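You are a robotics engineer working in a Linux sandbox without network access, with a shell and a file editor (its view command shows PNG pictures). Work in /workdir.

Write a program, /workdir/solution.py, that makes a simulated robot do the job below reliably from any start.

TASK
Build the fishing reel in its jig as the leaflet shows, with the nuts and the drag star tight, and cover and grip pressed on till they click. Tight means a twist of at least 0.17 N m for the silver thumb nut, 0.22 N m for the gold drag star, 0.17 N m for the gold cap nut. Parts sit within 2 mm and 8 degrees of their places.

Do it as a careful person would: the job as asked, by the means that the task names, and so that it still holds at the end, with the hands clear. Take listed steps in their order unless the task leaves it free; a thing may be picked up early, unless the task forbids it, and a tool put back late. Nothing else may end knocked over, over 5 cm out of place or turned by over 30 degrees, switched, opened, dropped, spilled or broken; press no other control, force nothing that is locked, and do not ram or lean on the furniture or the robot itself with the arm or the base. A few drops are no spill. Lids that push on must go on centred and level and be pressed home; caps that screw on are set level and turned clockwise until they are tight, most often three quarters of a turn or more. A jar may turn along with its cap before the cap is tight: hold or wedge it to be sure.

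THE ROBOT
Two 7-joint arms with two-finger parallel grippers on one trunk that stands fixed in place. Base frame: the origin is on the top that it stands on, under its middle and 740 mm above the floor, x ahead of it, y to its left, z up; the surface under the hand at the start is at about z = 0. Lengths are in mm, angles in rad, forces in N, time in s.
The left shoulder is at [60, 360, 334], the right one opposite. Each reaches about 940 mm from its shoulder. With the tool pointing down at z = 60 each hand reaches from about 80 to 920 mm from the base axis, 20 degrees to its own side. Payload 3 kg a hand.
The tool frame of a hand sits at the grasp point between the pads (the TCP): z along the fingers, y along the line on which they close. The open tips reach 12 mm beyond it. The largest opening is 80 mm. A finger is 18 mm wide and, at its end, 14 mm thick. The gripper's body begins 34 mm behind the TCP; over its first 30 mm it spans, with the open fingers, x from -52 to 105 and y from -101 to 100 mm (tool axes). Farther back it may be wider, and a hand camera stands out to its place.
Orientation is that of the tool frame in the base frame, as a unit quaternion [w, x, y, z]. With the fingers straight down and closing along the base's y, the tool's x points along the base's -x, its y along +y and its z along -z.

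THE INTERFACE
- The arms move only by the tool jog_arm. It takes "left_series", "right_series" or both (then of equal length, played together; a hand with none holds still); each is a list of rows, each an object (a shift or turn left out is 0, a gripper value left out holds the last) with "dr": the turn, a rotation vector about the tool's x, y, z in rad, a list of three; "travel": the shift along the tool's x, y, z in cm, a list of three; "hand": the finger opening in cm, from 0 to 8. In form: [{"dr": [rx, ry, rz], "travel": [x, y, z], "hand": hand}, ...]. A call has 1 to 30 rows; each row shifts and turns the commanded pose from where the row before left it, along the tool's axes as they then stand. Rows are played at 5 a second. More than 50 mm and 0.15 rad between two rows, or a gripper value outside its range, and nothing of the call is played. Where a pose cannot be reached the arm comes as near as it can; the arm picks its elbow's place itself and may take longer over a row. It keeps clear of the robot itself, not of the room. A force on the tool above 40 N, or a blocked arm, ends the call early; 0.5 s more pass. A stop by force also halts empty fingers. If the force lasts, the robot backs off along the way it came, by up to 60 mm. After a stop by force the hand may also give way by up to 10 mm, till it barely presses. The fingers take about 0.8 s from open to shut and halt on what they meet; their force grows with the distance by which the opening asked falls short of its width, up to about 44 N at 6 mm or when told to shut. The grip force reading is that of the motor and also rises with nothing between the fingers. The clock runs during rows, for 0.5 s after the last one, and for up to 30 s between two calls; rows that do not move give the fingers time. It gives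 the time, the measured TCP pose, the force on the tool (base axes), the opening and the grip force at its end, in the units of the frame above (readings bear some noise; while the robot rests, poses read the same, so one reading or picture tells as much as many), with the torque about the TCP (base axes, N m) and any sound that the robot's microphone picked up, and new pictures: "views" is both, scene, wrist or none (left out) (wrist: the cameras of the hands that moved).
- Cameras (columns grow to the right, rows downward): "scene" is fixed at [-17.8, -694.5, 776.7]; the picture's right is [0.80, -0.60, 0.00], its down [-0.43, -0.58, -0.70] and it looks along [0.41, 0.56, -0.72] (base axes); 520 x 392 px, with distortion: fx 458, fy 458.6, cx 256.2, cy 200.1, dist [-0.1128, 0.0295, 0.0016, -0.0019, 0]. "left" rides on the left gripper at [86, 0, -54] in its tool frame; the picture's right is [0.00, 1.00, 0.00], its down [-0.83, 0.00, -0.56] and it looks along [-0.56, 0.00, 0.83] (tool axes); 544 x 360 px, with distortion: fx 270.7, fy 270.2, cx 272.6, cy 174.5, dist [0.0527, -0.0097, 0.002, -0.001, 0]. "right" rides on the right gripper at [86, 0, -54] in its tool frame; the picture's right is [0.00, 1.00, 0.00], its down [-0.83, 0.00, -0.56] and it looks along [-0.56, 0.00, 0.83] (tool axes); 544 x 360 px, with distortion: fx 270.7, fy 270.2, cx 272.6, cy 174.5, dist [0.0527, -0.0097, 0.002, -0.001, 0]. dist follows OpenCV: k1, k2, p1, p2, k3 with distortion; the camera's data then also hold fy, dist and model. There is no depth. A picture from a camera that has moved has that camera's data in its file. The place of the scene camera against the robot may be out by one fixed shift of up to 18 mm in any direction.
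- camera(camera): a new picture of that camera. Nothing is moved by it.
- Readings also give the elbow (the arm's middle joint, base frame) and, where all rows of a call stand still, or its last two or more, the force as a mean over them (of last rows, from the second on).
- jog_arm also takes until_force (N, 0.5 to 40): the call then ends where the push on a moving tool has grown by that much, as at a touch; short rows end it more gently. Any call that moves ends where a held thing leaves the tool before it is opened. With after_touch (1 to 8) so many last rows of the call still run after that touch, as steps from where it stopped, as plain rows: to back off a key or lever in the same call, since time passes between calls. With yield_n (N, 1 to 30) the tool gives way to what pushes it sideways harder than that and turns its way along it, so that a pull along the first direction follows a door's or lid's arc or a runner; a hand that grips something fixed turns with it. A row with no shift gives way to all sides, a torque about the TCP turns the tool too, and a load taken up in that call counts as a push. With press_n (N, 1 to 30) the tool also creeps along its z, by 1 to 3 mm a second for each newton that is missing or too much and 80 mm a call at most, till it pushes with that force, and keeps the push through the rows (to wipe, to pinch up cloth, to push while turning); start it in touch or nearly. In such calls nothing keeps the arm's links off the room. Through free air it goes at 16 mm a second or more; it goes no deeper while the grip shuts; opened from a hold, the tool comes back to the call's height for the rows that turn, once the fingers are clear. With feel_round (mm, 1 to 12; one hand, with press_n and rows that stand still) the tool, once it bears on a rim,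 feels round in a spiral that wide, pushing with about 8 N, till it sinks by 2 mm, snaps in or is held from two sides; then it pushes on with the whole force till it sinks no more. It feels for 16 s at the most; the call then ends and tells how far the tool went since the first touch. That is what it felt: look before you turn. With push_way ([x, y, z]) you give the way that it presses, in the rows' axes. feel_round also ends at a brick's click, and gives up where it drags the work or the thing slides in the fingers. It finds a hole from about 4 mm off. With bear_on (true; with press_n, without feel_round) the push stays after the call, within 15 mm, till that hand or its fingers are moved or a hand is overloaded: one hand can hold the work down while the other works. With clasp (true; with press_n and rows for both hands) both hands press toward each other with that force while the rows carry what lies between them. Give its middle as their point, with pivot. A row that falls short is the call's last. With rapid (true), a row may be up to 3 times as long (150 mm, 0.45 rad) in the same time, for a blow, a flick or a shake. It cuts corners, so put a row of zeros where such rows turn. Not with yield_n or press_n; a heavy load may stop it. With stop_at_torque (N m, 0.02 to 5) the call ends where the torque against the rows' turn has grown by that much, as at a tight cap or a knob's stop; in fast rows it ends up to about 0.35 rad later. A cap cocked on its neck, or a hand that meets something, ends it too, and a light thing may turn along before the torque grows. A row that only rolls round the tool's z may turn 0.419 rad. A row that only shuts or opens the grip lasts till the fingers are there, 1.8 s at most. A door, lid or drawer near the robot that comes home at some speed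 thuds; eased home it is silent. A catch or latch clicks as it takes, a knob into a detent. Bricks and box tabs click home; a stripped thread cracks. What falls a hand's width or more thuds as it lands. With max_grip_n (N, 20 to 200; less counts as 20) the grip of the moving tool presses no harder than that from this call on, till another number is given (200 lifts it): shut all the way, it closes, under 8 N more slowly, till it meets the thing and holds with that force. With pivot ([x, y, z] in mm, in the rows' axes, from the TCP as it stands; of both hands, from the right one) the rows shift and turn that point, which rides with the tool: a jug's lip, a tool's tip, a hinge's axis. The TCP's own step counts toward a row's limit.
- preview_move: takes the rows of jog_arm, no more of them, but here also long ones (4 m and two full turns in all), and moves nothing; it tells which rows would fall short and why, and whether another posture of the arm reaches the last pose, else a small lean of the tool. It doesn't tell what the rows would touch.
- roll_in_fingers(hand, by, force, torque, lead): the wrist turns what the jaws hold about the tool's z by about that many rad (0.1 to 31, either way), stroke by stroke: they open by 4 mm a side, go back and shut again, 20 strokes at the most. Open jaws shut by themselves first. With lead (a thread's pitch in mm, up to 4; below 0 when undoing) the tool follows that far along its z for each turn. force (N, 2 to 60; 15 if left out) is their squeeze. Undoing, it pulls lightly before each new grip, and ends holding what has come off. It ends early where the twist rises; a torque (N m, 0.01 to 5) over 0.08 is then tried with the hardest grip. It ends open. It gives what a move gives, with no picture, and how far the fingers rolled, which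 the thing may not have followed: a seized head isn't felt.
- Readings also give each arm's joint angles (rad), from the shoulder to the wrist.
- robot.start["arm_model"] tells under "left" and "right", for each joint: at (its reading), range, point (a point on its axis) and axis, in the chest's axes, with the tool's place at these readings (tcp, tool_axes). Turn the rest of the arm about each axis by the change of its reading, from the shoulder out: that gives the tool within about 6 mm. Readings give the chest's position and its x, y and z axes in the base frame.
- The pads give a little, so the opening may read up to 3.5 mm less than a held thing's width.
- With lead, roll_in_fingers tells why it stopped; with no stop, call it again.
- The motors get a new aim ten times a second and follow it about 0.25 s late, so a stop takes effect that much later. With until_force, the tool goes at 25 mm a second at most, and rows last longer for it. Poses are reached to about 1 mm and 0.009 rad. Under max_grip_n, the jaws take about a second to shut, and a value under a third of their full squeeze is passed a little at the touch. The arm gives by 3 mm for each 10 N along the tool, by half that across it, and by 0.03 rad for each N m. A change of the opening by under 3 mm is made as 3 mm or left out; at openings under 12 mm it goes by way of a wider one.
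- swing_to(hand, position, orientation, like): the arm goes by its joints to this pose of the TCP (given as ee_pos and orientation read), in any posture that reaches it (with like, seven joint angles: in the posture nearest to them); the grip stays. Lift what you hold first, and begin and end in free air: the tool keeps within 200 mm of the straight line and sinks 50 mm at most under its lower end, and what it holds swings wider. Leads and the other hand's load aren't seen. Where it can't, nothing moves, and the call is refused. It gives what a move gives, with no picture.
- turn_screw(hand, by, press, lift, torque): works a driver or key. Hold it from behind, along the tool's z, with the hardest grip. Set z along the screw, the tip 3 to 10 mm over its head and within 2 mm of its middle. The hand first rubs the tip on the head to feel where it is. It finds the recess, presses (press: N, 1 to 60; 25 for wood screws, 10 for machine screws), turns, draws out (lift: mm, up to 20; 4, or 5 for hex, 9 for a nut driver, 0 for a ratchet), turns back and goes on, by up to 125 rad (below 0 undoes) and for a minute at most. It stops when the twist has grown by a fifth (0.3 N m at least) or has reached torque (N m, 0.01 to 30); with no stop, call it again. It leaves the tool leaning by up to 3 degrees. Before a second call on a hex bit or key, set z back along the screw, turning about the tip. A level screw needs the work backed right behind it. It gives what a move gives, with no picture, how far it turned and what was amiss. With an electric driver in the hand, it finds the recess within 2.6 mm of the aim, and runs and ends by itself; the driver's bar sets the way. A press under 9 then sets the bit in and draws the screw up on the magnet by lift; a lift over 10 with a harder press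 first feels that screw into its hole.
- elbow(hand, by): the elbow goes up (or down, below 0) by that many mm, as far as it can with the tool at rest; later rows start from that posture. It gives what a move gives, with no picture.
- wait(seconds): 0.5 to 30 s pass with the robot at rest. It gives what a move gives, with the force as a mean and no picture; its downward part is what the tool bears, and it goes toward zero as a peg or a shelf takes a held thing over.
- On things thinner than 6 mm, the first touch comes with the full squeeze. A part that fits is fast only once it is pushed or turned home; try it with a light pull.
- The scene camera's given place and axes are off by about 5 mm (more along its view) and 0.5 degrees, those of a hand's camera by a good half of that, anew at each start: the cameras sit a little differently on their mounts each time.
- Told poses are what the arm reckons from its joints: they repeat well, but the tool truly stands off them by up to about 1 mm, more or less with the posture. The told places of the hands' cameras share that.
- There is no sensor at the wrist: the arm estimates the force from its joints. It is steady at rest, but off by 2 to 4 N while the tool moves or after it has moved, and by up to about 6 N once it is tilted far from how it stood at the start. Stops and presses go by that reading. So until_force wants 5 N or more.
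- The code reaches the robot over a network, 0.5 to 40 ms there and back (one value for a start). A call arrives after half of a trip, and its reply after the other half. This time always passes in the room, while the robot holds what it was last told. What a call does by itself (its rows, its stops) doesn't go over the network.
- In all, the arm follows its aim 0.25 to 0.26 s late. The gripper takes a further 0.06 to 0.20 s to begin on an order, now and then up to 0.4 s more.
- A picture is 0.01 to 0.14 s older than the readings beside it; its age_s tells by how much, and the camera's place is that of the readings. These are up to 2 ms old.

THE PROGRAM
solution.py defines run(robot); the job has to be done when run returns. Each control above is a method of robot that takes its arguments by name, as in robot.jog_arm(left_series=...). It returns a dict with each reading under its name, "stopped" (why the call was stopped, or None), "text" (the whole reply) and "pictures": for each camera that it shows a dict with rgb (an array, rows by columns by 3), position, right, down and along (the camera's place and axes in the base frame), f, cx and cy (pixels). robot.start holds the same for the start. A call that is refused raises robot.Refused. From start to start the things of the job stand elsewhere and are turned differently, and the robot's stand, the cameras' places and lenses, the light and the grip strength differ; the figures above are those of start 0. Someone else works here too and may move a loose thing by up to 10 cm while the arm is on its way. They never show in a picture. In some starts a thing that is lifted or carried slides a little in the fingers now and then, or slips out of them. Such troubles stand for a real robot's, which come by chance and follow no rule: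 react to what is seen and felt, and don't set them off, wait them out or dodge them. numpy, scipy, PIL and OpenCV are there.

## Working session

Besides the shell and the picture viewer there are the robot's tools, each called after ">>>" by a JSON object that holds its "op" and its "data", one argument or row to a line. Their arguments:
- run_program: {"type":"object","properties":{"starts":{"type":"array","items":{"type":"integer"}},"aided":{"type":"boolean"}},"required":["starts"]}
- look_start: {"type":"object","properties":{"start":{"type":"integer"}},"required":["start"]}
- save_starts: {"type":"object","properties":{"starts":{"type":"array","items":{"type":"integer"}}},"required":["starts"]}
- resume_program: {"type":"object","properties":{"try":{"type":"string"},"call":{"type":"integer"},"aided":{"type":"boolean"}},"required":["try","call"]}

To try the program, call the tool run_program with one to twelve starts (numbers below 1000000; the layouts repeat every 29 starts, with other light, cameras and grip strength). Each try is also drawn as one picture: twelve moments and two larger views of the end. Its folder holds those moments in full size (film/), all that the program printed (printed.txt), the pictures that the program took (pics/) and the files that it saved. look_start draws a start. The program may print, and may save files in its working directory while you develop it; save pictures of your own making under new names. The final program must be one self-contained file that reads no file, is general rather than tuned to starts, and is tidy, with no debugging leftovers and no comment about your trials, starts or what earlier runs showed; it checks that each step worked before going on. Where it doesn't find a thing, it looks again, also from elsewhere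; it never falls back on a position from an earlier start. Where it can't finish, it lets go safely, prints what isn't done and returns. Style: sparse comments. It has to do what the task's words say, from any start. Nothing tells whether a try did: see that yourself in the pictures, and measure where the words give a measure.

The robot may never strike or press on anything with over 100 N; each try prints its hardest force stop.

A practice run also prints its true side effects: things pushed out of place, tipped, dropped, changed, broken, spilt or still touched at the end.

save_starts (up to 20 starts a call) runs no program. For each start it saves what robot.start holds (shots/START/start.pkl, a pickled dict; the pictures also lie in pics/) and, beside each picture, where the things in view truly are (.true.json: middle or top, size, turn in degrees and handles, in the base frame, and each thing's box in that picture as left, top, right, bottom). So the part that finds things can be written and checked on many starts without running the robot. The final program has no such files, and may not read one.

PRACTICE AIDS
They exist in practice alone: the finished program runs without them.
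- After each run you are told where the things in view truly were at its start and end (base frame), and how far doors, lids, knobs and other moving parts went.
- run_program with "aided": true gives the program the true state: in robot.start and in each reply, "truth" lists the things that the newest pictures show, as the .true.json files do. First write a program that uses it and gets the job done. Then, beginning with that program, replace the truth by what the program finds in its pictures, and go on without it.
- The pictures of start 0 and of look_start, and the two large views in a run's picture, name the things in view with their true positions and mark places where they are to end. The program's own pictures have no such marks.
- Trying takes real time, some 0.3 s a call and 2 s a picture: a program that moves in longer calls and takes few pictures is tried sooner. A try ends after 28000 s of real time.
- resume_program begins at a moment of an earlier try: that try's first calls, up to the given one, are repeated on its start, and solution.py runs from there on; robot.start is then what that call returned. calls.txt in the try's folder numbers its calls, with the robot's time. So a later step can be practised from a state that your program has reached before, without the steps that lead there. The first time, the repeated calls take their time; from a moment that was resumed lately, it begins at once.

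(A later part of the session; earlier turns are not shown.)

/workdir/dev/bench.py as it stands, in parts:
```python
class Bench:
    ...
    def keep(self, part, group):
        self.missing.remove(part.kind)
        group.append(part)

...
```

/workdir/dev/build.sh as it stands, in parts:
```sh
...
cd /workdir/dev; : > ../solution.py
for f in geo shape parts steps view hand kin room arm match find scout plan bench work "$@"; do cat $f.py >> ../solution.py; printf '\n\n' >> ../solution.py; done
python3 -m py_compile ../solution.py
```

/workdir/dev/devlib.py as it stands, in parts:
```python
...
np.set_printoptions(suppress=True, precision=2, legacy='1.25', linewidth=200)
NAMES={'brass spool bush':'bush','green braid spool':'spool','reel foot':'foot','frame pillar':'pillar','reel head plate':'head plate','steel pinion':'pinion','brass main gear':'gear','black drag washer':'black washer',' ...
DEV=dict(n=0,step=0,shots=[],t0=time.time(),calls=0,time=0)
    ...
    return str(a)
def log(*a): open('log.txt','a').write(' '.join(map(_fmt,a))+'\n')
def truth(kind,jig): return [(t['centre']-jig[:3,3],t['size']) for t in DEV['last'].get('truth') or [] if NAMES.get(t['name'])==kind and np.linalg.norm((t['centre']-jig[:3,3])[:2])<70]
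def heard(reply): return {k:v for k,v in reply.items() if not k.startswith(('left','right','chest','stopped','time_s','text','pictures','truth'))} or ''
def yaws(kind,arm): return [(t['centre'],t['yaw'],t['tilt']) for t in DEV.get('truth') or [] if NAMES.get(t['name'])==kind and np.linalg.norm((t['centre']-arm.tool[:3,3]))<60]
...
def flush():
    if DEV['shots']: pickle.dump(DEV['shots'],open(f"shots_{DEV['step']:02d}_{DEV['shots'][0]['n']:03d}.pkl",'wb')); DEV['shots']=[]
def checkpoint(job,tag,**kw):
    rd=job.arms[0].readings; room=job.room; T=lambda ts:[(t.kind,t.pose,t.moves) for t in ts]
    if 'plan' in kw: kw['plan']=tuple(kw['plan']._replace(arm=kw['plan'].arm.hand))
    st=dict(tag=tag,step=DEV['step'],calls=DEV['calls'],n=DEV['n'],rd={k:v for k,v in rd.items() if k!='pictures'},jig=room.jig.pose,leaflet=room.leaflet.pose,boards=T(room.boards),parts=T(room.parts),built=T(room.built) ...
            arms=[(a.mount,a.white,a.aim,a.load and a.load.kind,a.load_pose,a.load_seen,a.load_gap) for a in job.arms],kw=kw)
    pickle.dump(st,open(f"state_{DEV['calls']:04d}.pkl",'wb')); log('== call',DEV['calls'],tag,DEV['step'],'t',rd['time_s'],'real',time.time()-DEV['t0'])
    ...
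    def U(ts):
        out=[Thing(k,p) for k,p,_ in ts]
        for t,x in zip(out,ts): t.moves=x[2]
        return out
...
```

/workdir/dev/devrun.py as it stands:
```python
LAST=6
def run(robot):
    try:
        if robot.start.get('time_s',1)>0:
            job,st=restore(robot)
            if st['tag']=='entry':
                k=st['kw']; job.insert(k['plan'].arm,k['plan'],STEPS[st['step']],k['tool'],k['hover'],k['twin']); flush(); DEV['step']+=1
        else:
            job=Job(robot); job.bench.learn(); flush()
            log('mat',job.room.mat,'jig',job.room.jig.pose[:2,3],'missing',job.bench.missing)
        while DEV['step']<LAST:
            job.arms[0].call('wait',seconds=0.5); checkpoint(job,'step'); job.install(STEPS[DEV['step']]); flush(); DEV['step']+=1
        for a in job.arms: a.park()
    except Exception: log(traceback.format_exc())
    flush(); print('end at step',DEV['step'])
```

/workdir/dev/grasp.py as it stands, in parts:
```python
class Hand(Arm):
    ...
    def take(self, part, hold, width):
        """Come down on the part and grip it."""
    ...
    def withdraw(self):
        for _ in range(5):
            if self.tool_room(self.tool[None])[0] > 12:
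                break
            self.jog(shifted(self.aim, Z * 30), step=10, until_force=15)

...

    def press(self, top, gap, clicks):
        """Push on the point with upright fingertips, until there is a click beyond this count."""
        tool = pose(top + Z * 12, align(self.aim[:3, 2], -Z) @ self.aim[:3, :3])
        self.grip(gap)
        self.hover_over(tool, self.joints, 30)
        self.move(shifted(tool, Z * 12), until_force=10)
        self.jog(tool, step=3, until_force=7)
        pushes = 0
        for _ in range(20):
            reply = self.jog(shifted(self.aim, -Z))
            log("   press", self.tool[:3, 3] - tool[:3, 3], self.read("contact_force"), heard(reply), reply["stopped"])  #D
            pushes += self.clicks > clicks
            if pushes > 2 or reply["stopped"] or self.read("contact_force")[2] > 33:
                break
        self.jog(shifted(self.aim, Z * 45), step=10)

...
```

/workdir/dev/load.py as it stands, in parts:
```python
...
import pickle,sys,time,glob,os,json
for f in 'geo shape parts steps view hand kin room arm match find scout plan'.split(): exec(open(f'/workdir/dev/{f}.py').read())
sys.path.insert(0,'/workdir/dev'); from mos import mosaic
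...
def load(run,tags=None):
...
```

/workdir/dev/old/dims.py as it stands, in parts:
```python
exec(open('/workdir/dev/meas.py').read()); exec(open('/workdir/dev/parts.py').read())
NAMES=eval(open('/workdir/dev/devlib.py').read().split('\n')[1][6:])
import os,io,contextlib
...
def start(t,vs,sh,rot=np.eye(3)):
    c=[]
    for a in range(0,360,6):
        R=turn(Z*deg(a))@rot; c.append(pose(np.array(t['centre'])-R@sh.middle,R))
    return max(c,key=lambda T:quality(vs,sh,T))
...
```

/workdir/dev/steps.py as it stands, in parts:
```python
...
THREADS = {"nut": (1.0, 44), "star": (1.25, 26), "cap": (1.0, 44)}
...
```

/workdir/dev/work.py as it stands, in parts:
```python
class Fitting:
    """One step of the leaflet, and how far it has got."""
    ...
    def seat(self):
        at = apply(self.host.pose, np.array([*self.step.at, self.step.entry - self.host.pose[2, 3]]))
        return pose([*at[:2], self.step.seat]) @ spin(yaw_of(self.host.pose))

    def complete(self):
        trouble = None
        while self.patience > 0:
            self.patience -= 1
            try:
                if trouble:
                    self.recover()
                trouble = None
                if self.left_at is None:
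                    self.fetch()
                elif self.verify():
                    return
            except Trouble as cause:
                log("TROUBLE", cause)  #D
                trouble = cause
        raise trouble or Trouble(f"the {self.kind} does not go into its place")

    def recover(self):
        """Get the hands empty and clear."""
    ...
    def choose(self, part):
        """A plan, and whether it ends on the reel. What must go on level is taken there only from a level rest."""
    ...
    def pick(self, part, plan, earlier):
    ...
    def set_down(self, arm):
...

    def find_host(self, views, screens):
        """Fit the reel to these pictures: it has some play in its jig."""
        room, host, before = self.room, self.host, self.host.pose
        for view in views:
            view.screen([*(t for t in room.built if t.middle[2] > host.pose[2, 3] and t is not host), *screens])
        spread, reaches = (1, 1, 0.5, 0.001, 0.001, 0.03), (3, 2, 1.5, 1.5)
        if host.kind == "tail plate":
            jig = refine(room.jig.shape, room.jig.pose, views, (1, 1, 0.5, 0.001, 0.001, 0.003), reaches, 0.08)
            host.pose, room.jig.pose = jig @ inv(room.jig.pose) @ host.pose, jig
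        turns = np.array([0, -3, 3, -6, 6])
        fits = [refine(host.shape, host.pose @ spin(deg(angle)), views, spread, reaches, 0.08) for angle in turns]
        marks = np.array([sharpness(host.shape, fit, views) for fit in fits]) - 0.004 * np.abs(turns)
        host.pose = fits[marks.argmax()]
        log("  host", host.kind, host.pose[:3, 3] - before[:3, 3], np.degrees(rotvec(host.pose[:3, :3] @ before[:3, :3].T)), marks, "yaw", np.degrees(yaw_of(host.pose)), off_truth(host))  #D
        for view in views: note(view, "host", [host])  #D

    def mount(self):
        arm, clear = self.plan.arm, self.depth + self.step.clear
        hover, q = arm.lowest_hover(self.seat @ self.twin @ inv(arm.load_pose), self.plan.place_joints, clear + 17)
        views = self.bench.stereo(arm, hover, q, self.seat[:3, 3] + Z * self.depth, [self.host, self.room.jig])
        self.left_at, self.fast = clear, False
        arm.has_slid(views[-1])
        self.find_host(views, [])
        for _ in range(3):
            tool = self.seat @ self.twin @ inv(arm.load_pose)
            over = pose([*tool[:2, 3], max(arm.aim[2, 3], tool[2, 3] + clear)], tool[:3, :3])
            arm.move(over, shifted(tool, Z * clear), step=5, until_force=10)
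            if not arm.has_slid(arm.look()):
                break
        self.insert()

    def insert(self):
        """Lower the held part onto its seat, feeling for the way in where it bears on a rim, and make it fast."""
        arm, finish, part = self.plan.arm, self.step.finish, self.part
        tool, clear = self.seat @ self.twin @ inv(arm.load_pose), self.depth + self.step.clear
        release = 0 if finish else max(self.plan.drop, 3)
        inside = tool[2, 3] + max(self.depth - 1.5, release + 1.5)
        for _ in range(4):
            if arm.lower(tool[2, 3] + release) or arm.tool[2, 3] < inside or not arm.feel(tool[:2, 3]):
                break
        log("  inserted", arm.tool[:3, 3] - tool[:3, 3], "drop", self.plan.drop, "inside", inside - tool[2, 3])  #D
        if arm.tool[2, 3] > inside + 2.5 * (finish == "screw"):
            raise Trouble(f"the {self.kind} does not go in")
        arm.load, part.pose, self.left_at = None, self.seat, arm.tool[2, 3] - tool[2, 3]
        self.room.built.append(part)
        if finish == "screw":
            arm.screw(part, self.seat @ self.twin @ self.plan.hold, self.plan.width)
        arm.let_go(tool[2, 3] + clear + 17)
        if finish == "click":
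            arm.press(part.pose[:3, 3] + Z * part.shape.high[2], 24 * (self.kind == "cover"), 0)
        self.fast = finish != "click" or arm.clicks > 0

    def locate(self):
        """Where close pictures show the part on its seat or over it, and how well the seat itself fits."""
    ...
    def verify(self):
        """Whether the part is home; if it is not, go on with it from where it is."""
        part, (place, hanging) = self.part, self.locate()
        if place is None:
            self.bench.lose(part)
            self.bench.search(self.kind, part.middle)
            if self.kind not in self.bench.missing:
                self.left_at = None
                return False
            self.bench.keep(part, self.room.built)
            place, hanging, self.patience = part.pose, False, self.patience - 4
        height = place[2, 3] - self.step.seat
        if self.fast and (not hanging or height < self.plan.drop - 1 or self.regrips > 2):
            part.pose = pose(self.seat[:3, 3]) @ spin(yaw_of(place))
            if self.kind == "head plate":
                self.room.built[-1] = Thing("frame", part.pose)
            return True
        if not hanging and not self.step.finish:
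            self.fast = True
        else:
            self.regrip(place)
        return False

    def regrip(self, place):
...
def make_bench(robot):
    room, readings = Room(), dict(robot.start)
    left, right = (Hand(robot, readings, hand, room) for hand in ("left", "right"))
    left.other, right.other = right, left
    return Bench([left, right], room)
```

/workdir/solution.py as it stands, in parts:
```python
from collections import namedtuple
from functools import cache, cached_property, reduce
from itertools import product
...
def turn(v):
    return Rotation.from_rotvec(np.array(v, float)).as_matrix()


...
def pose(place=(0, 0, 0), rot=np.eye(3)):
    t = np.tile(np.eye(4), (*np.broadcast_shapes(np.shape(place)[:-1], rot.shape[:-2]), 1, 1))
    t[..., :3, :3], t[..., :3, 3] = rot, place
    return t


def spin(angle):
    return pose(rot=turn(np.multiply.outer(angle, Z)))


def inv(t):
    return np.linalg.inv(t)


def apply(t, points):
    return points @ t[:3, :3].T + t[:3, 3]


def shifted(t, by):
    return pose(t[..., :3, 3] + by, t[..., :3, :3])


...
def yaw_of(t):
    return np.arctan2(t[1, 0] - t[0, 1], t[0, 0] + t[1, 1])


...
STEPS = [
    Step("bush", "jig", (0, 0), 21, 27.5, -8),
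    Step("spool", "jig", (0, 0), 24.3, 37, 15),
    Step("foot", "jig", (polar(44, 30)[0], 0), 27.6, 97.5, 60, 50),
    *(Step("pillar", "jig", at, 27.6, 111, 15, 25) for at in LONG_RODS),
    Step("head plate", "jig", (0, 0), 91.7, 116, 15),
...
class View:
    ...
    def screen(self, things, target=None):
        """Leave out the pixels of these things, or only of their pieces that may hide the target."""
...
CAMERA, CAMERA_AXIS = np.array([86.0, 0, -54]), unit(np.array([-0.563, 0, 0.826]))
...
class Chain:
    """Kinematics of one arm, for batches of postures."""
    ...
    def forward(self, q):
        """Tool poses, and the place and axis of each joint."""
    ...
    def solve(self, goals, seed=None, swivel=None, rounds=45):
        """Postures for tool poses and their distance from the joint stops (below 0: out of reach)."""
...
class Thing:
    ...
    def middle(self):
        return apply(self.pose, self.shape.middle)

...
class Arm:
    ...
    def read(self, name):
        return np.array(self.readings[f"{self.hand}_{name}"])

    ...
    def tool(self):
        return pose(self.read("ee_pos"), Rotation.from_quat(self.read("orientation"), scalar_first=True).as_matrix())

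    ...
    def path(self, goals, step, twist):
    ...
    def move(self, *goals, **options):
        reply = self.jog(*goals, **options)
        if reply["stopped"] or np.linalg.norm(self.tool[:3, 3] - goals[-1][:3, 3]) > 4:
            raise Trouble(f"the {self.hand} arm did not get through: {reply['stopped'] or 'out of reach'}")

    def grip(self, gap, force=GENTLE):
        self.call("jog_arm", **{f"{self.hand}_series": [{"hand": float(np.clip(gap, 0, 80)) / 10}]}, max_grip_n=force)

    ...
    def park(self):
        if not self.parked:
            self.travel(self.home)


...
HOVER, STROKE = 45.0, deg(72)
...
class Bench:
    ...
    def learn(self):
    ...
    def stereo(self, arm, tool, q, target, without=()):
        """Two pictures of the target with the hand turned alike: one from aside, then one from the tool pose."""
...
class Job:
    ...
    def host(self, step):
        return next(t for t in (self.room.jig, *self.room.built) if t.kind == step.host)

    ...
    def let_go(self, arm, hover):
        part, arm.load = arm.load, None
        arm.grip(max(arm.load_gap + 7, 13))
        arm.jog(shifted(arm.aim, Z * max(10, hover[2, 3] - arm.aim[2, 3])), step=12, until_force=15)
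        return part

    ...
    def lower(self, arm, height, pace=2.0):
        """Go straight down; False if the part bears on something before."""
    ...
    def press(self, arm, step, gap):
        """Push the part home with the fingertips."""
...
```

```bash
cd /workdir; python3 - <<'E'
def sub(f,a,b,n=1):
    p=f'/workdir/dev/{f}.py'; s=open(p).read(); assert s.count(a)>=1,(f,a); open(p,'w').write(s.replace(a,b) if n==0 else s.replace(a,b,n))
sub('work','def find_host(self, views, screens):','def find_host(self, views):')
sub('work','self.find_host(views, [])','self.find_host(views)',0)
sub('work','''        room, host, before = self.room, self.host, self.host.pose
        for view in views:
            view.screen([*(t for t in room.built if t.middle[2] > host.pose[2, 3] and t is not host), *screens])
''','''        room, host, arm = self.room, self.host, self.plan.arm
        before = host.pose  #D
        for view in views:
            held = [Thing(self.kind, view.tool @ arm.load_pose)] if arm.load else []
            view.screen(held + [thing for thing in room.built if thing.middle[2] > host.pose[2, 3] and thing is not host])
''')
sub('work','''            if self.kind not in self.bench.missing:
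                self.left_at = None
                return False
            self.bench.keep(part, self.room.built)
            place, hanging, self.patience = part.pose, False, self.patience - 4
        height = place[2, 3] - self.step.seat
        if self.fast and (not hanging or height < self.plan.drop - 1 or self.regrips > 2):
            part.pose = pose(self.seat[:3, 3]) @ spin(yaw_of(place))
            if self.kind == "head plate":
                self.room.built[-1] = Thing("frame", part.pose)
            return True
        if not hanging and not self.step.finish:
            self.fast = True
        else:
            self.regrip(place)
        return False
''','''            if self.kind not in self.bench.missing or not self.fast:
                self.left_at = None
                return False
            self.bench.keep(part, self.room.built)
            place, hanging = part.pose, False
        out_of_reach = place[2, 3] - self.step.seat < self.plan.drop - 1 or self.regrips > 2
        if (self.fast and out_of_reach) if hanging else (self.fast or not self.step.finish):
            part.pose = pose(self.seat[:3, 3]) @ spin(yaw_of(place))
            if self.kind == "head plate":
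                self.room.built[-1] = Thing("frame", part.pose)
            return True
        self.regrip(place)
        return False
''')
sub('work','''24 * (self.kind == "cover"), 0)''','''24 * (self.kind == "cover"))''')
sub('grasp','''    def press(self, top, gap, clicks):
        """Push on the point with upright fingertips, until there is a click beyond this count."""''','''    def press(self, top, gap):
        """Push on the point with upright fingertips until it clicks."""''')
sub('grasp','pushes += self.clicks > clicks','pushes += self.clicks > 0')
sub('work','''                trouble = cause
        raise''','''                trouble = cause
        self.recover()
        raise''')
s=open('/workdir/dev/work.py').read()
s+='''

def retire(arm):
    """Let go of anything that is still held, as low as possible, and take the hand away."""
    with suppress(Trouble):
        if arm.load:
            arm.lower(15)
    with suppress(Trouble):
        if arm.load or arm.shut:
            arm.let_go(0)
        arm.withdraw()
        arm.park()


def run(robot):
    bench, todo = make_bench(robot), list(STEPS)
    try:
        bench.learn()
        while todo:
            Fitting(todo[0], bench).complete()
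            todo.pop(0)
        print("The reel is built.")
    except Exception as trouble:
        print(f"Stopped: {trouble}. Not fitted: {', '.join(step.kind for step in todo)}.")
    for arm in bench.arms:
        retire(arm)
'''
open('/workdir/dev/work.py','w').write(s)
sub('geo','from functools','from contextlib import suppress\nfrom functools')

# dev library
s=open('/workdir/dev/devlib.py').read()
a=s.index('def checkpoint')
s=s[:a].replace("def log(*a): open('log.txt','a').write(' '.join(map(_fmt,a))+'\\n')","def log(*a): open('log.txt','a').write(f\"[{DEV['calls']}] \"+' '.join(map(_fmt,a))+'\\n')")
s=s.replace("'black crank grip':'grip'}","'black crank grip':'grip','reel tail plate':'tail plate'}")
s+='''def off_truth(thing,tool=None):
    k={'frame':'head plate'}.get(thing.kind,thing.kind); T=[t for t in DEV.get('truth') or [] if NAMES.get(t['name'])==k]
    if not T: return '-'
    t=min(T,key=lambda t:np.linalg.norm(t['centre']-thing.middle)); d=t['centre']-thing.middle
    return '<'+' '.join(f'{x:.1f}' for x in (d if tool is None else d@tool[:3,:3]))+f" y{t['yaw']} t{t['tilt']}>"
def peek(arm,kind,do):
    if not do or not DEV.get('truth'): return ''
    arm.call('camera',camera=arm.hand); return yaws(kind,arm)
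def checkpoint(bench):
    import resource
    bench.arms[0].call('wait',seconds=0.5)
    rd=bench.arms[0].readings; room=bench.room; T=lambda ts:[(t.kind,t.pose) for t in ts]
    st=dict(step=DEV['step'],calls=DEV['calls'],n=DEV['n'],rd={k:v for k,v in rd.items() if k!='pictures'},jig=room.jig.pose,leaflet=room.leaflet.pose,boards=T(room.boards),parts=T(room.parts),built=T(room.built),mat=room.mat,missing=bench.missing,
            arms=[(a.mount,a.white,a.aim) for a in bench.arms],tag='step')
    pickle.dump(st,open(f"state_{DEV['calls']:04d}.pkl",'wb')); log('== STEP',DEV['step'],STEPS[min(DEV['step'],18)].kind,'t',rd['time_s'],'real',time.time()-DEV['t0'],'cpu',time.process_time(),'MB',resource.getrusage(0).ru_maxrss//1000)
def bench_of(robot,st,start={}):
    class R:
        Refused=getattr(robot,'Refused',Exception)
        def __getattr__(s,k): return getattr(robot,k)
    R.start=dict({**st['rd'],**start},pictures={h:dict(rgb=np.full((360,544,3),99,np.uint8)) for h in('left','right')})
    bench=make_bench(R()); room=bench.room; U=lambda ts:[Thing(k,p) for k,p,*_ in ts]
    room.jig,room.leaflet,room.boards,room.parts,room.built,room.mat=Thing('jig',st['jig']),Thing('leaflet',st['leaflet']),U(st['boards']),U(st['parts']),U(st['built']),st['mat']; bench.missing=st['missing']
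    if not any(t.kind=='tail plate' for t in room.built): room.built=[Thing('tail plate',st['jig'])]+[Thing('frame',t.pose) if t.kind=='head plate' else t for t in room.built]
    for a,(m,w,aim,*_) in zip(bench.arms,st['arms']): a.mount,a.white,a.aim=m,w,aim
    return bench
def restore(robot):
    here=os.path.basename(os.getcwd()); pat='*start'+here.split('start')[1] if 'start' in here else '*'
    S=[pickle.load(open(f,'rb')) for f in sorted(glob.glob(f'/workdir/runs/{pat}/state_*.pkl'),key=os.path.getmtime)[::-1][:1500]]
    st=min(S,key=lambda s:abs(s['rd']['time_s']-robot.start['time_s'])/50+sum(np.abs(np.array(s['rd'][k])-robot.start[k]).sum() for k in ('left_joint angles','right_joint angles') if k in robot.start))
    DEV.update(step=st['step'],calls=st['calls'],n=st['n']); log('resumed',st['step'],st['calls'],st['rd']['time_s'],robot.start.get('time_s'),os.getcwd())
    return bench_of(robot,st,{k:v for k,v in robot.start.items() if k!='pictures'})
'''
open('/workdir/dev/devlib.py','w').write(s)
open('/workdir/dev/devrun.py','w').write('''LAST=19
def run(robot):
    bench=None
    try:
        if robot.start.get('time_s',1)>0: bench=restore(robot)
        else:
            bench=make_bench(robot); bench.learn(); flush()
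            log('mat',bench.room.mat,'jig',bench.room.jig.pose[:2,3],'missing',bench.missing,os.getcwd())
        while DEV['step']<LAST:
            checkpoint(bench); Fitting(STEPS[DEV['step']],bench).complete(); flush(); DEV['step']+=1
        checkpoint(bench)
    except Exception: log(traceback.format_exc())
    flush(); print('end at step',DEV['step'])
    for a in bench.arms: retire(a)
    log('END',DEV['step'],time.time()-DEV['t0'])
''')
E
sed -i 's/ bench work / bench work /; s/room arm match find scout plan bench work/room arm match find scout plan grasp bench work/' dev/build.sh; cat dev/build.sh; cd dev; ./build.sh devlib devrun; python3 -m pyflakes ../solution.py 2>&1 | head; cat > /tmp/t47.py <<'E'
# dry run of the flow with a kinematic stand-in, from a recorded state
import os; os.makedirs('/tmp/dry',exist_ok=True); os.chdir('/tmp/dry'); open('log.txt','w')
exec(open('/workdir/solution.py').read())
class Fake:
    class Refused(Exception): pass
    def __init__(s,rd):
        s.r=dict(rd,stopped=None); s.r.pop('heard',None); s.ch={h:Chain(rd['arm_model'][h],np.array(rd['chest position']),rd['chest axes']) for h in('left','right')}; s.w=25; s.n=0
    def set(s,h,q,T=None):
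        T=s.ch[h].forward(q)[0][0] if T is None else T
        s.r.update({h+'_joint angles':list(q),h+'_ee_pos':list(T[:3,3]),h+'_orientation':Rotation.from_matrix(T[:3,:3]).as_quat(scalar_first=True)}); return dict(s.r)
    def swing_to(s,hand,position,orientation,like): return s.set(hand,np.array(like),pose(position,Rotation.from_quat(orientation,scalar_first=True).as_matrix()))
    def wait(s,seconds): return dict(s.r)
    def jog_arm(s,**kw):
        stop=None
        for h in('left','right'):
            if h+'_series' not in kw: continue
            q=np.array(s.r[h+'_joint angles']); P=pose(kw.get('pivot',(0,0,0))); T=pose(s.r[h+'_ee_pos'],Rotation.from_quat(s.r[h+'_orientation'],scalar_first=True).as_matrix())
            for r in kw[h+'_series']:
                assert np.linalg.norm(r.get('dr',[0,0,0]))<=(0.45 if kw.get('rapid') else 0.15),r
                T=T@P@pose(np.array(r.get('travel',[0,0,0]))*10,turn(r.get('dr',[0,0,0])))@inv(P)
                if 'hand' in r: s.r[h+'_finger_gap']=r['hand']*10 or s.w
                q=s.ch[h].solve(T,q,rounds=6)[0][0]
                if 'stop_at_torque' in kw:
                    s.n+=1
                    if s.n>25: stop='torque'; break
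            s.set(h,q,T)
        return dict(s.r,stopped=stop)
    def camera(s,camera):
        T=pose(s.r[camera+'_ee_pos'],Rotation.from_quat(s.r[camera+'_orientation'],scalar_first=True).as_matrix()); R=T[:3,:3]
        return dict(s.r,pictures={camera:dict(rgb=np.random.default_rng(0).integers(60,90,(360,544,3)).astype(np.uint8),position=apply(T,CAMERA),right=R@Y,down=R@np.cross(CAMERA_AXIS,Y),along=R@CAMERA_AXIS,f=270,cx=272,cy=175)})
for run,call in (('014_start2',401),('026_start2',1649),('026_start2',2138),('026_start2',1577)):
    st=pickle.load(open(f'/workdir/runs/{run}/state_{call:04d}.pkl','rb')); F=Fake(st['rd']); bench=bench_of(F,st); f=Fitting(STEPS[st['step']],bench)
    part=f.part=next(p for p in bench.room.parts if p.kind==f.kind)
    for _ in range(2):
        plan,direct=f.choose(part); F.w=plan.width; arm=plan.arm; part.pose=plan.pick@inv(plan.hold); arm.grip(plan.gap)
        bench.stereo(arm,shifted(plan.pick,Z*HOVER),plan.pick_joints,part.middle,[part]); arm.take(part,plan.hold,plan.width); arm.move(shifted(arm.aim,Z*HOVER))
        if direct: break
        f.set_down(arm)
    f.plan,f.twin=plan,inv(f.seat)@plan.goal
    if f.step.finish=='screw':
        low=arm.lower; arm.lower=lambda h:low(h+6.5*THREADS[f.kind][0])
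    f.mount(); print(f.kind,plan.cost,f.fast,f.locate()[1]); f.regrip(shifted(f.seat,Z*4)); f.recover(); retire(arm)
print(open('log.txt').read()[:9000])
E
python3 /tmp/t47.py 2>&1 | cut -c1-190 | grep -v "held\|press\|host" | head -90
```

```text
#!/bin/bash
cd /workdir/dev; : > ../solution.py
for f in geo shape parts steps view hand kin room arm match find scout plan grasp bench work "$@"; do cat $f.py >> ../solution.py; printf '\n\n' >> ../solution.py; done
python3 -m py_compile ../solution.py
python3.13: No module named pyflakes
nut 0.5206851531955118 True False
star 0.6437931034482757 True False
grip 1.0593751986133533 False False
cover 5.274795133766624 False True
[11]   gap 25.00 25 0.00 (-0.00 -0.00 -0.00) (1.00 1.10 -0.40)
[21]    lower 0.00 (1.00 1.10 -0.40) False {'arm_model': {'left': {'at': [0.35709, -0.05201, 0.07522, 2.20837, 0.00419, 0.98506, 0.43022], 'range': [[-2.86234, 2.86234], [-1.72788, 1.72788],
[21]   inserted (0.00 -0.00 6.50) drop 0.00 inside 7.80
[21]   screw (0.00 88.00) 6.50 (1.09 0.12 0.00 2.56 -0.00 0.47 -1.00)
[26]    stroke 0.00 88.00 False 0.24 25.00 0.00 (1.00 1.10 -0.40) -0.03 5.75 ()
[31]    stroke 0.00 88.00 False 0.49 25.00 0.00 (1.00 1.10 -0.40) -0.03 5.50 ()
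[36]    stroke 0.00 88.00 False 0.73 25.00 0.00 (1.00 1.10 -0.40) -0.03 5.26 ()
[40]    stroke 0.00 88.00 False 0.98 25.00 0.00 (1.00 1.10 -0.40) -0.03 5.02 
[44]    stroke 0.00 88.00 False 1.22 25.00 0.00 (1.00 1.10 -0.40) -0.03 4.77 
[48]    stroke 0.00 88.00 False 1.47 25.00 0.00 (1.00 1.10 -0.40) -0.03 4.53 
[52]    stroke 0.00 88.00 False 1.71 25.00 0.00 (1.00 1.10 -0.40) -0.03 4.28 
[56]    stroke 0.00 88.00 False 1.96 25.00 0.00 (1.00 1.10 -0.40) -0.03 4.04 
[60]    stroke 0.00 88.00 False 2.20 25.00 0.00 (1.00 1.10 -0.40) -0.03 3.79 
[64]    stroke 0.00 88.00 False 2.44 25.00 0.00 (1.00 1.10 -0.40) -0.03 3.55 
[68]    stroke 0.00 88.00 False 2.69 25.00 0.00 (1.00 1.10 -0.40) -0.03 3.30 
[72]    stroke 0.00 88.00 False 2.93 25.00 0.00 (1.00 1.10 -0.40) -0.03 3.06 
[76]    stroke 0.00 88.00 False 3.18 25.00 0.00 (1.00 1.10 -0.40) -0.03 2.82 
[80]    stroke 0.00 88.00 False 3.42 25.00 0.00 (1.00 1.10 -0.40) -0.03 2.57 
[84]    stroke 0.00 88.00 False 3.67 25.00 0.00 (1.00 1.10 -0.40) -0.03 2.33 
[88]    stroke 0.00 88.00 False 3.91 25.00 0.00 (1.00 1.10 -0.40) -0.03 2.08 
[92]    stroke 0.00 88.00 False 4.16 25.00 0.00 (1.00 1.10 -0.40) -0.03 1.84 
[96]    stroke 0.00 88.00 False 4.40 25.00 0.00 (1.00 1.10 -0.40) -0.03 1.59 
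[100]    stroke 0.00 88.00 False 4.64 25.00 0.00 (1.00 1.10 -0.40) -0.03 1.35 
[104]    stroke 0.00 88.00 False 4.89 25.00 0.00 (1.00 1.10 -0.40) -0.03 1.10 
[108]    stroke 0.00 88.00 False 5.13 25.00 0.00 (1.00 1.10 -0.40) -0.03 0.86 
[112]    stroke 0.00 88.00 False 5.38 25.00 0.00 (1.00 1.10 -0.40) -0.03 0.62 
[116]    stroke 0.00 42.00 False 5.49 25.00 0.00 (1.00 1.10 -0.40) -0.03 0.66 
[121]    stroke 0.00 72.00 False 5.69 25.00 0.00 (1.00 1.10 -0.40) -0.03 0.35 ()
[126]    stroke 0.00 72.00 False 5.89 25.00 0.00 (1.00 1.10 -0.40) -0.03 0.15 ()
[131]    stroke 0.00 43.20 True 6.01 25.00 0.00 (1.00 1.10 -0.40) -0.03 0.13 ()
[136]    stroke 0.00 7.20 True 6.03 25.00 0.00 (1.00 1.10 -0.40) -0.03 0.24 ()
[141]    stroke 0.00 7.20 True 6.05 25.00 0.00 (1.00 1.10 -0.40) -0.03 0.22 ()
[146]    stroke 0.00 7.20 True 6.07 25.00 0.00 (1.00 1.10 -0.40) -0.03 0.20 ()
[148]    last 25.00 -0.03 ()
[156]   check (-0.03 14.99 16.43 4.53 3.04) (0.02 0.05 0.04 0.01 0.02) 0 (0.08 0.14 -0.03) true <-50.5 83.6 -101.7 y-68.0 t0>
[161]   gap 25.00 25 0.00 (0.00 0.00 0.00) (1.00 1.10 -0.40)
[163]    lower 0.00 (1.00 1.10 -0.40) False {'arm_model': {'left': {'at': [0.35709, -0.05201, 0.07522, 2.20837, 0.00419, 0.98506, 0.43022], 'range': [[-2.86234, 2.86234], [-1.72788, 1.72788]
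[163]   inserted (0.00 -0.00 6.50) drop 0.00 inside 7.80
[163]   screw (0.00 88.00) 6.50 (1.09 0.12 0.00 2.56 -0.00 0.47 -1.00)
[168]    stroke 0.00 88.00 False 0.24 25.00 0.00 (1.00 1.10 -0.40) -0.03 5.75 ()
[173]    stroke 0.00 88.00 False 0.49 25.00 0.00 (1.00 1.10 -0.40) -0.03 5.50 ()
[178]    stroke 0.00 88.00 False 0.73 25.00 0.00 (1.00 1.10 -0.40) -0.03 5.26 ()
[182]    stroke 0.00 88.00 False 0.98 25.00 0.00 (1.00 1.10 -0.40) -0.03 5.02 
[186]    stroke 0.00 88.00 False 1.22 25.00 0.00 (1.00 1.10 -0.40) -0.03 4.77 
[190]    stroke 0.00 88.00 False 1.47 25.00 0.00 (1.00 1.10 -0.40) -0.03 4.53 
[194]    stroke 0.00 88.00 False 1.71 25.00 0.00 (1.00 1.10 -0.40) -0.03 4.28 
[198]    stroke 0.00 88.00 False 1.96 25.00 0.00 (1.00 1.10 -0.40) -0.03 4.04 
[202]    stroke 0.00 88.00 False 2.20 25.00 0.00 (1.00 1.10 -0.40) -0.03 3.79 
[206]    stroke 0.00 88.00 False 2.44 25.00 0.00 (1.00 1.10 -0.40) -0.03 3.55 
[210]    stroke 0.00 88.00 False 2.69 25.00 0.00 (1.00 1.10 -0.40) -0.03 3.30 
[214]    stroke 0.00 88.00 False 2.93 25.00 0.00 (1.00 1.10 -0.40) -0.03 3.06 
[218]    stroke 0.00 88.00 False 3.18 25.00 0.00 (1.00 1.10 -0.40) -0.03 2.82 
[222]    stroke 0.00 88.00 False 3.42 25.00 0.00 (1.00 1.10 -0.40) -0.03 2.57 
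[226]    stroke 0.00 88.00 False 3.67 25.00 0.00 (1.00 1.10 -0.40) -0.03 2.33 
[230]    stroke 0.00 88.00 False 3.91 25.00 0.00 (1.00 1.10 -0.40) -0.03 2.08 
[234]    stroke 0.00 88.00 False 4.16 25.00 0.00 (1.00 1.10 -0.40) -0.03 1.84 
[238]    stroke 0.00 88.00 False 4.40 25.00 0.00 (1.00 1.10 -0.40) -0.03 1.59 
[242]    stroke 0.00 88.00 False 4.64 25.00 0.00 (1.00 1.10 -0.40) -0.03 1.35 
[246]    stroke 0.00 88.00 False 4.89 25.00 0.00 (1.00 1.10 -0.40) -0.03 1.10 
[250]    stroke 0.00 88.00 False 5.13 25.00 0.00 (1.00 1.10 -0.40) -0.03 0.86 
[254]    stroke 0.00 88.00 False 5.38 25.00 0.00 (1.00 1.10 -0.40) -0.03 0.62 
[258]    stroke 0.00 42.00 False 5.49 25.00 0.00 (1.00 1.10 -0.40) -0.03 0.66 
[263]    stroke 0.00 7.20 True 5.51 25.00 0.00 (1.00 1.10 -0.40) -0.03 0.76 ()
[268]    stroke 0.00 7.20 True 5.53 25.00 0.00 (1.00 1.10 -0.40) -0.03 0.74 ()
[273]    stroke 0.00 7.20 True 5.55 25.00 0.00 (1.00 1.10 -0.40) -0.03 0.72 ()
[275]    last 25.00 -0.03 ()
[289]   gap 52.00 52 0.10 (0.00 -0.00 -0.00) (4.10 0.30 -0.10)
[
```

```bash
cd /workdir
free -m | head -2
```

```text
               total        used        free      shared  buff/cache   available
Mem:            3984         340        3563          13         301        3644
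```

>>> {"op": "run_program", "data": {
  "starts": [0,5,8,9,11,14],
  "aided": true
}}

```text
start 0: the program ran to its end; ended at 2452 s after 1380 calls; force stops 0; side effects: none; picture: runs/027_start0/film.png
truly, at the start (base frame, mm): green braid spool middle [347.0, 353.0, 56.0], turned 180.0 degrees; reel foot middle [232.0, 447.0, 13.0], turned 167.0 degrees; frame pillar middle [267.0, 255.0, 42.0], turned -95.0 degrees; frame pillar middle [262.0, 200.0, 42.0], turned -95.0 degrees; reel head plate middle [380.0, 201.0, 48.0], turned 68.0 degrees; steel pinion middle [321.0, -322.0, 16.0], turned 83.0 degrees; black drag washer middle [350.0, -140.0, 19.0], turned -90.0 degrees; steel drag washer middle [350.0, -210.0, 20.0], turned -90.0 degrees; black drag washer middle [350.0, -280.0, 19.0], turned -90.0 degrees; flanged drag sleeve middle [502.0, -337.0, 9.0], turned 18.0 degrees; crank arm middle [421.0, -356.0, 31.0], turned -129.0 degrees; silver thumb nut middle [221.0, 289.0, 9.0], turned 52.0 degrees; silver thumb nut middle [456.0, 398.0, 17.0], turned 108.0 degrees; black gear cover middle [412.0, -252.0, 23.0], turned -164.0 degrees; gold drag star middle [288.0, -422.0, 16.0], turned -4.0 degrees; gold cap nut middle [233.0, -307.0, 12.0], turned -104.0 degrees
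truly, at the end (base frame, mm): green braid spool middle [286.0, 1.0, 70.0], turned 55.0 degrees; reel foot middle [329.0, -1.0, 60.0], turned -93.0 degrees; frame pillar middle [267.0, -40.0, 60.0], turned -32.0 degrees; reel head plate middle [285.0, 1.0, 129.0], turned -93.0 degrees; steel pinion middle [286.0, 1.0, 108.0], turned 50.0 degrees; brass main gear middle [260.0, 2.0, 107.0], turned 121.0 degrees; black drag washer middle [260.0, 3.0, 113.0], turned 55.0 degrees; steel drag washer middle [260.0, 3.0, 116.0], turned -52.0 degrees; black drag washer middle [350.0, -280.0, 19.0], turned -90.0 degrees; flanged drag sleeve middle [502.0, -337.0, 9.0], turned 18.0 degrees; crank arm middle [421.0, -356.0, 31.0], turned -129.0 degrees; silver thumb nut middle [268.0, -39.0, 109.0], turned 136.0 degrees; silver thumb nut middle [272.0, 43.0, 109.0], turned 11.0 degrees; black gear cover middle [412.0, -252.0, 23.0], turned -164.0 degrees; gold drag star middle [288.0, -422.0, 16.0], turned -4.0 degrees; gold cap nut middle [233.0, -307.0, 12.0], turned -104.0 degrees
end at step 12

start 5: the program ran to its end; ended at 800 s after 461 calls; force stops 0; side effects: none; picture: runs/027_start5/film.png
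truly, at the start (base frame, mm): brass spool bush middle [195.0, 231.0, 8.0], turned 30.0 degrees; green braid spool middle [506.0, 364.0, 46.0], turned 97.0 degrees; frame pillar middle [283.0, 260.0, 42.0], turned -90.0 degrees; frame pillar middle [283.0, 205.0, 42.0], turned -90.0 degrees; reel head plate middle [420.0, 185.0, 48.0], turned -91.0 degrees; steel pinion middle [433.0, -277.0, 16.0], turned 94.0 degrees; brass main gear middle [493.0, -311.0, 5.0], turned -104.0 degrees; black drag washer middle [350.0, -140.0, 19.0], turned -90.0 degrees; steel drag washer middle [350.0, -210.0, 20.0], turned -90.0 degrees; black drag washer middle [350.0, -280.0, 19.0], turned -90.0 degrees; flanged drag sleeve middle [402.0, -433.0, 15.0], turned 142.0 degrees; crank arm middle [281.0, -413.0, 25.0], turned -48.0 degrees; silver thumb nut middle [237.0, 153.0, 11.0], turned -116.0 degrees; silver thumb nut middle [388.0, 333.0, 17.0], turned -18.0 degrees; black gear cover middle [422.0, 36.0, 13.0], turned 74.0 degrees; gold drag star middle [280.0, -212.0, 16.0], turned 58.0 degrees
truly, at the end (base frame, mm): green braid spool middle [285.0, 0.0, 70.0], turned 1.0 degrees; reel foot middle [330.0, 0.0, 60.0], turned 89.0 degrees; frame pillar middle [271.0, 42.0, 60.0], turned 10.0 degrees; frame pillar middle [270.0, -41.0, 60.0], turned -10.0 degrees; reel head plate middle [420.0, 185.0, 48.0], turned -91.0 degrees; steel pinion middle [433.0, -277.0, 16.0], turned 94.0 degrees; brass main gear middle [493.0, -311.0, 5.0], turned -104.0 degrees; black drag washer middle [350.0, -140.0, 19.0], turned -90.0 degrees; steel drag washer middle [350.0, -210.0, 20.0], turned -90.0 degrees; black drag washer middle [350.0, -280.0, 19.0], turned -90.0 degrees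; flanged drag sleeve middle [402.0, -433.0, 15.0], turned 142.0 degrees; crank arm middle [281.0, -413.0, 25.0], turned -48.0 degrees; silver thumb nut middle [237.0, 153.0, 11.0], turned -116.0 degrees; silver thumb nut middle [388.0, 333.0, 17.0], turned -18.0 degrees; black gear cover middle [422.0, 36.0, 13.0], turned 74.0 degrees; gold drag star middle [280.0, -212.0, 16.0], turned 58.0 degrees
end at step 4

start 8: the program ran to its end; ended at 1070 s after 611 calls; force stops 0; side effects: none; picture: runs/027_start8/film.png
truly, at the start (base frame, mm): brass spool bush middle [230.0, 252.0, 11.0], turned -87.0 degrees; green braid spool middle [362.0, 500.0, 47.0], turned 66.0 degrees; reel foot middle [278.0, 209.0, 23.0], turned 0.0 degrees; frame pillar middle [283.0, 310.0, 42.0], turned -90.0 degrees; frame pillar middle [283.0, 255.0, 42.0], turned -90.0 degrees; reel head plate middle [586.0, 446.0, 38.0], turned -174.0 degrees; steel pinion middle [330.0, -342.0, 16.0], turned -56.0 degrees; brass main gear middle [75.0, -37.0, 5.0], turned -83.0 degrees; black drag washer middle [358.0, -98.0, 19.0], turned -89.0 degrees; steel drag washer middle [359.0, -168.0, 20.0], turned -89.0 degrees; black drag washer middle [359.0, -238.0, 19.0], turned -89.0 degrees; flanged drag sleeve middle [214.0, -389.0, 9.0], turned -13.0 degrees; crank arm middle [499.0, -280.0, 15.0], turned -18.0 degrees; silver thumb nut middle [223.0, 400.0, 7.0], turned 65.0 degrees; silver thumb nut middle [294.0, 378.0, 17.0], turned 95.0 degrees; black gear cover middle [131.0, 64.0, 13.0], turned -5.0 degrees
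truly, at the end (base frame, mm): brass spool bush middle [422.0, -11.0, 11.0], turned 154.0 degrees; green braid spool middle [362.0, 500.0, 47.0], turned 66.0 degrees; reel foot middle [278.0, 209.0, 23.0], turned 0.0 degrees; frame pillar middle [283.0, 310.0, 42.0], turned -90.0 degrees; frame pillar middle [283.0, 255.0, 42.0], turned -90.0 degrees; reel head plate middle [586.0, 446.0, 38.0], turned -174.0 degrees; steel pinion middle [330.0, -342.0, 16.0], turned -56.0 degrees; brass main gear middle [75.0, -37.0, 5.0], turned -83.0 degrees; black drag washer middle [358.0, -98.0, 19.0], turned -89.0 degrees; steel drag washer middle [359.0, -168.0, 20.0], turned -89.0 degrees; black drag washer middle [359.0, -238.0, 19.0], turned -89.0 degrees; flanged drag sleeve middle [214.0, -389.0, 9.0], turned -13.0 degrees; crank arm middle [499.0, -280.0, 15.0], turned -18.0 degrees; silver thumb nut middle [223.0, 400.0, 7.0], turned 65.0 degrees; silver thumb nut middle [294.0, 378.0, 17.0], turned 95.0 degrees; black gear cover middle [131.0, 64.0, 13.0], turned -5.0 degrees
end at step 0

start 9: the program ran to its end; ended at 2302 s after 1662 calls; force stops 0; side effects: none; picture: runs/027_start9/film.png
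truly, at the start (base frame, mm): brass spool bush middle [340.0, 385.0, 18.0], turned -21.0 degrees; green braid spool middle [207.0, 366.0, 46.0], turned 134.0 degrees; frame pillar middle [283.0, 310.0, 42.0], turned -90.0 degrees; frame pillar middle [283.0, 255.0, 42.0], turned -90.0 degrees; reel head plate middle [393.0, 177.0, 48.0], turned 104.0 degrees; steel pinion middle [158.0, -28.0, 6.0], turned -97.0 degrees; brass main gear middle [145.0, 78.0, 5.0], turned 13.0 degrees; black drag washer middle [345.0, -82.0, 19.0], turned -88.0 degrees; steel drag washer middle [347.0, -152.0, 20.0], turned -88.0 degrees; black drag washer middle [349.0, -222.0, 19.0], turned -88.0 degrees; flanged drag sleeve middle [202.0, -71.0, 9.0], turned -109.0 degrees; crank arm middle [443.0, -395.0, 9.0], turned 134.0 degrees; silver thumb nut middle [411.0, 76.0, 7.0], turned 148.0 degrees; silver thumb nut middle [396.0, 284.0, 17.0], turned -157.0 degrees; black gear cover middle [278.0, -193.0, 23.0], turned 96.0 degrees; gold drag star middle [428.0, -232.0, 16.0], turned -41.0 degrees
truly, at the end (base frame, mm): green braid spool middle [285.0, 51.0, 70.0], turned 129.0 degrees; reel foot middle [329.0, 49.0, 60.0], turned 87.0 degrees; frame pillar middle [272.0, 93.0, 60.0], turned 15.0 degrees; frame pillar middle [268.0, 10.0, 60.0], turned -22.0 degrees; reel head plate middle [285.0, 51.0, 129.0], turned -93.0 degrees; flanged drag sleeve middle [260.0, 53.0, 128.0], turned 88.0 degrees; crank arm middle [443.0, -395.0, 9.0], turned 134.0 degrees; silver thumb nut middle [268.0, 10.0, 109.0], turned -69.0 degrees; silver thumb nut middle [272.0, 93.0, 109.0], turned 121.0 degrees; black gear cover middle [267.0, 52.0, 114.0], turned -90.0 degrees; gold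 drag star middle [262.0, 52.0, 143.0], turned 3.0 degrees; gold cap nut middle [284.0, -356.0, 17.0], turned -138.0 degrees; black crank grip middle [202.0, -323.0, 16.0], turned 95.0 degrees
end at step 16

start 11: the program ran to its end; ended at 1207 s after 601 calls; force stops 0; side effects: none; picture: runs/027_start11/film.png
truly, at the start (base frame, mm): brass spool bush middle [217.0, 12.0, 8.0], turned 140.0 degrees; green braid spool middle [378.0, 522.0, 56.0], turned 87.0 degrees; reel foot middle [53.0, 119.0, 13.0], turned 146.0 degrees; frame pillar middle [283.0, 360.0, 42.0], turned -90.0 degrees; frame pillar middle [283.0, 305.0, 42.0], turned -90.0 degrees; reel head plate middle [500.0, 493.0, 43.0], turned -174.0 degrees; steel pinion middle [287.0, -239.0, 16.0], turned 39.0 degrees; black drag washer middle [350.0, -40.0, 19.0], turned -90.0 degrees; steel drag washer middle [350.0, -110.0, 20.0], turned -90.0 degrees; black drag washer middle [350.0, -180.0, 19.0], turned -90.0 degrees; flanged drag sleeve middle [207.0, -159.0, 9.0], turned 19.0 degrees; crank arm middle [410.0, -116.0, 25.0], turned 136.0 degrees; silver thumb nut middle [466.0, 95.0, 7.0], turned -10.0 degrees; silver thumb nut middle [194.0, 380.0, 7.0], turned -112.0 degrees; black gear cover middle [425.0, -7.0, 23.0], turned -96.0 degrees; gold drag star middle [509.0, -199.0, 6.0], turned 136.0 degrees
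truly, at the end (base frame, mm): green braid spool middle [285.0, 100.0, 70.0], turned 129.0 degrees; reel foot middle [330.0, 100.0, 60.0], turned 90.0 degrees; frame pillar middle [270.0, 141.0, 60.0], turned 23.0 degrees; frame pillar middle [270.0, 59.0, 60.0], turned -21.0 degrees; reel head plate middle [500.0, 493.0, 43.0], turned -174.0 degrees; steel pinion middle [287.0, -239.0, 16.0], turned 39.0 degrees; brass main gear middle [214.0, -277.0, 5.0], turned 102.0 degrees; black drag washer middle [350.0, -40.0, 19.0], turned -90.0 degrees; steel drag washer middle [350.0, -110.0, 20.0], turned -90.0 degrees; black drag washer middle [350.0, -180.0, 19.0], turned -90.0 degrees; crank arm middle [410.0, -116.0, 25.0], turned 136.0 degrees; silver thumb nut middle [466.0, 95.0, 7.0], turned -10.0 degrees; silver thumb nut middle [194.0, 380.0, 7.0], turned -112.0 degrees; black gear cover middle [425.0, -7.0, 23.0], turned -96.0 degrees; gold drag star middle [509.0, -199.0, 6.0], turned 136.0 degrees; gold cap nut middle [120.0, 32.0, 7.0], turned 158.0 degrees
end at step 4

start 14: the program ran to its end; ended at 2664 s after 1808 calls; force stops 0; side effects: none; picture: runs/027_start14/film.png
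truly, at the start (base frame, mm): brass spool bush middle [450.0, 37.0, 8.0], turned 26.0 degrees; green braid spool middle [184.0, 504.0, 46.0], turned 139.0 degrees; reel foot middle [117.0, 181.0, 13.0], turned 95.0 degrees; frame pillar middle [268.0, 357.0, 42.0], turned -92.0 degrees; frame pillar middle [265.0, 302.0, 42.0], turned -92.0 degrees; reel head plate middle [381.0, 259.0, 48.0], turned -92.0 degrees; steel pinion middle [410.0, 51.0, 6.0], turned -148.0 degrees; brass main gear middle [54.0, -234.0, 5.0], turned 129.0 degrees; black drag washer middle [355.0, -56.0, 19.0], turned -90.0 degrees; steel drag washer middle [355.0, -126.0, 20.0], turned -90.0 degrees; black drag washer middle [355.0, -196.0, 19.0], turned -90.0 degrees; flanged drag sleeve middle [414.0, -181.0, 19.0], turned 85.0 degrees; crank arm middle [358.0, -362.0, 15.0], turned -101.0 degrees; silver thumb nut middle [294.0, 190.0, 9.0], turned -39.0 degrees; black gear cover middle [427.0, 135.0, 13.0], turned 8.0 degrees; gold drag star middle [173.0, -101.0, 6.0], turned -136.0 degrees
truly, at the end (base frame, mm): green braid spool middle [284.0, 101.0, 70.0], turned 125.0 degrees; reel foot middle [329.0, 99.0, 60.0], turned 87.0 degrees; frame pillar middle [268.0, 61.0, 60.0], turned 151.0 degrees; reel head plate middle [285.0, 101.0, 129.0], turned -93.0 degrees; steel pinion middle [284.0, 101.0, 108.0], turned 165.0 degrees; brass main gear middle [54.0, -234.0, 5.0], turned 129.0 degrees; black drag washer middle [355.0, -56.0, 19.0], turned -90.0 degrees; steel drag washer middle [355.0, -126.0, 20.0], turned -90.0 degrees; black drag washer middle [355.0, -196.0, 19.0], turned -90.0 degrees; flanged drag sleeve middle [414.0, -181.0, 19.0], turned 85.0 degrees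; crank arm middle [358.0, -362.0, 15.0], turned -101.0 degrees; silver thumb nut middle [268.0, 61.0, 109.0], turned -110.0 degrees; silver thumb nut middle [272.0, 143.0, 109.0], turned -138.0 degrees; black gear cover middle [427.0, 135.0, 13.0], turned 8.0 degrees; gold drag star middle [173.0, -101.0, 6.0], turned -136.0 degrees; gold cap nut middle [477.0, -315.0, 13.0], turned -64.0 degrees
end at step 9
```

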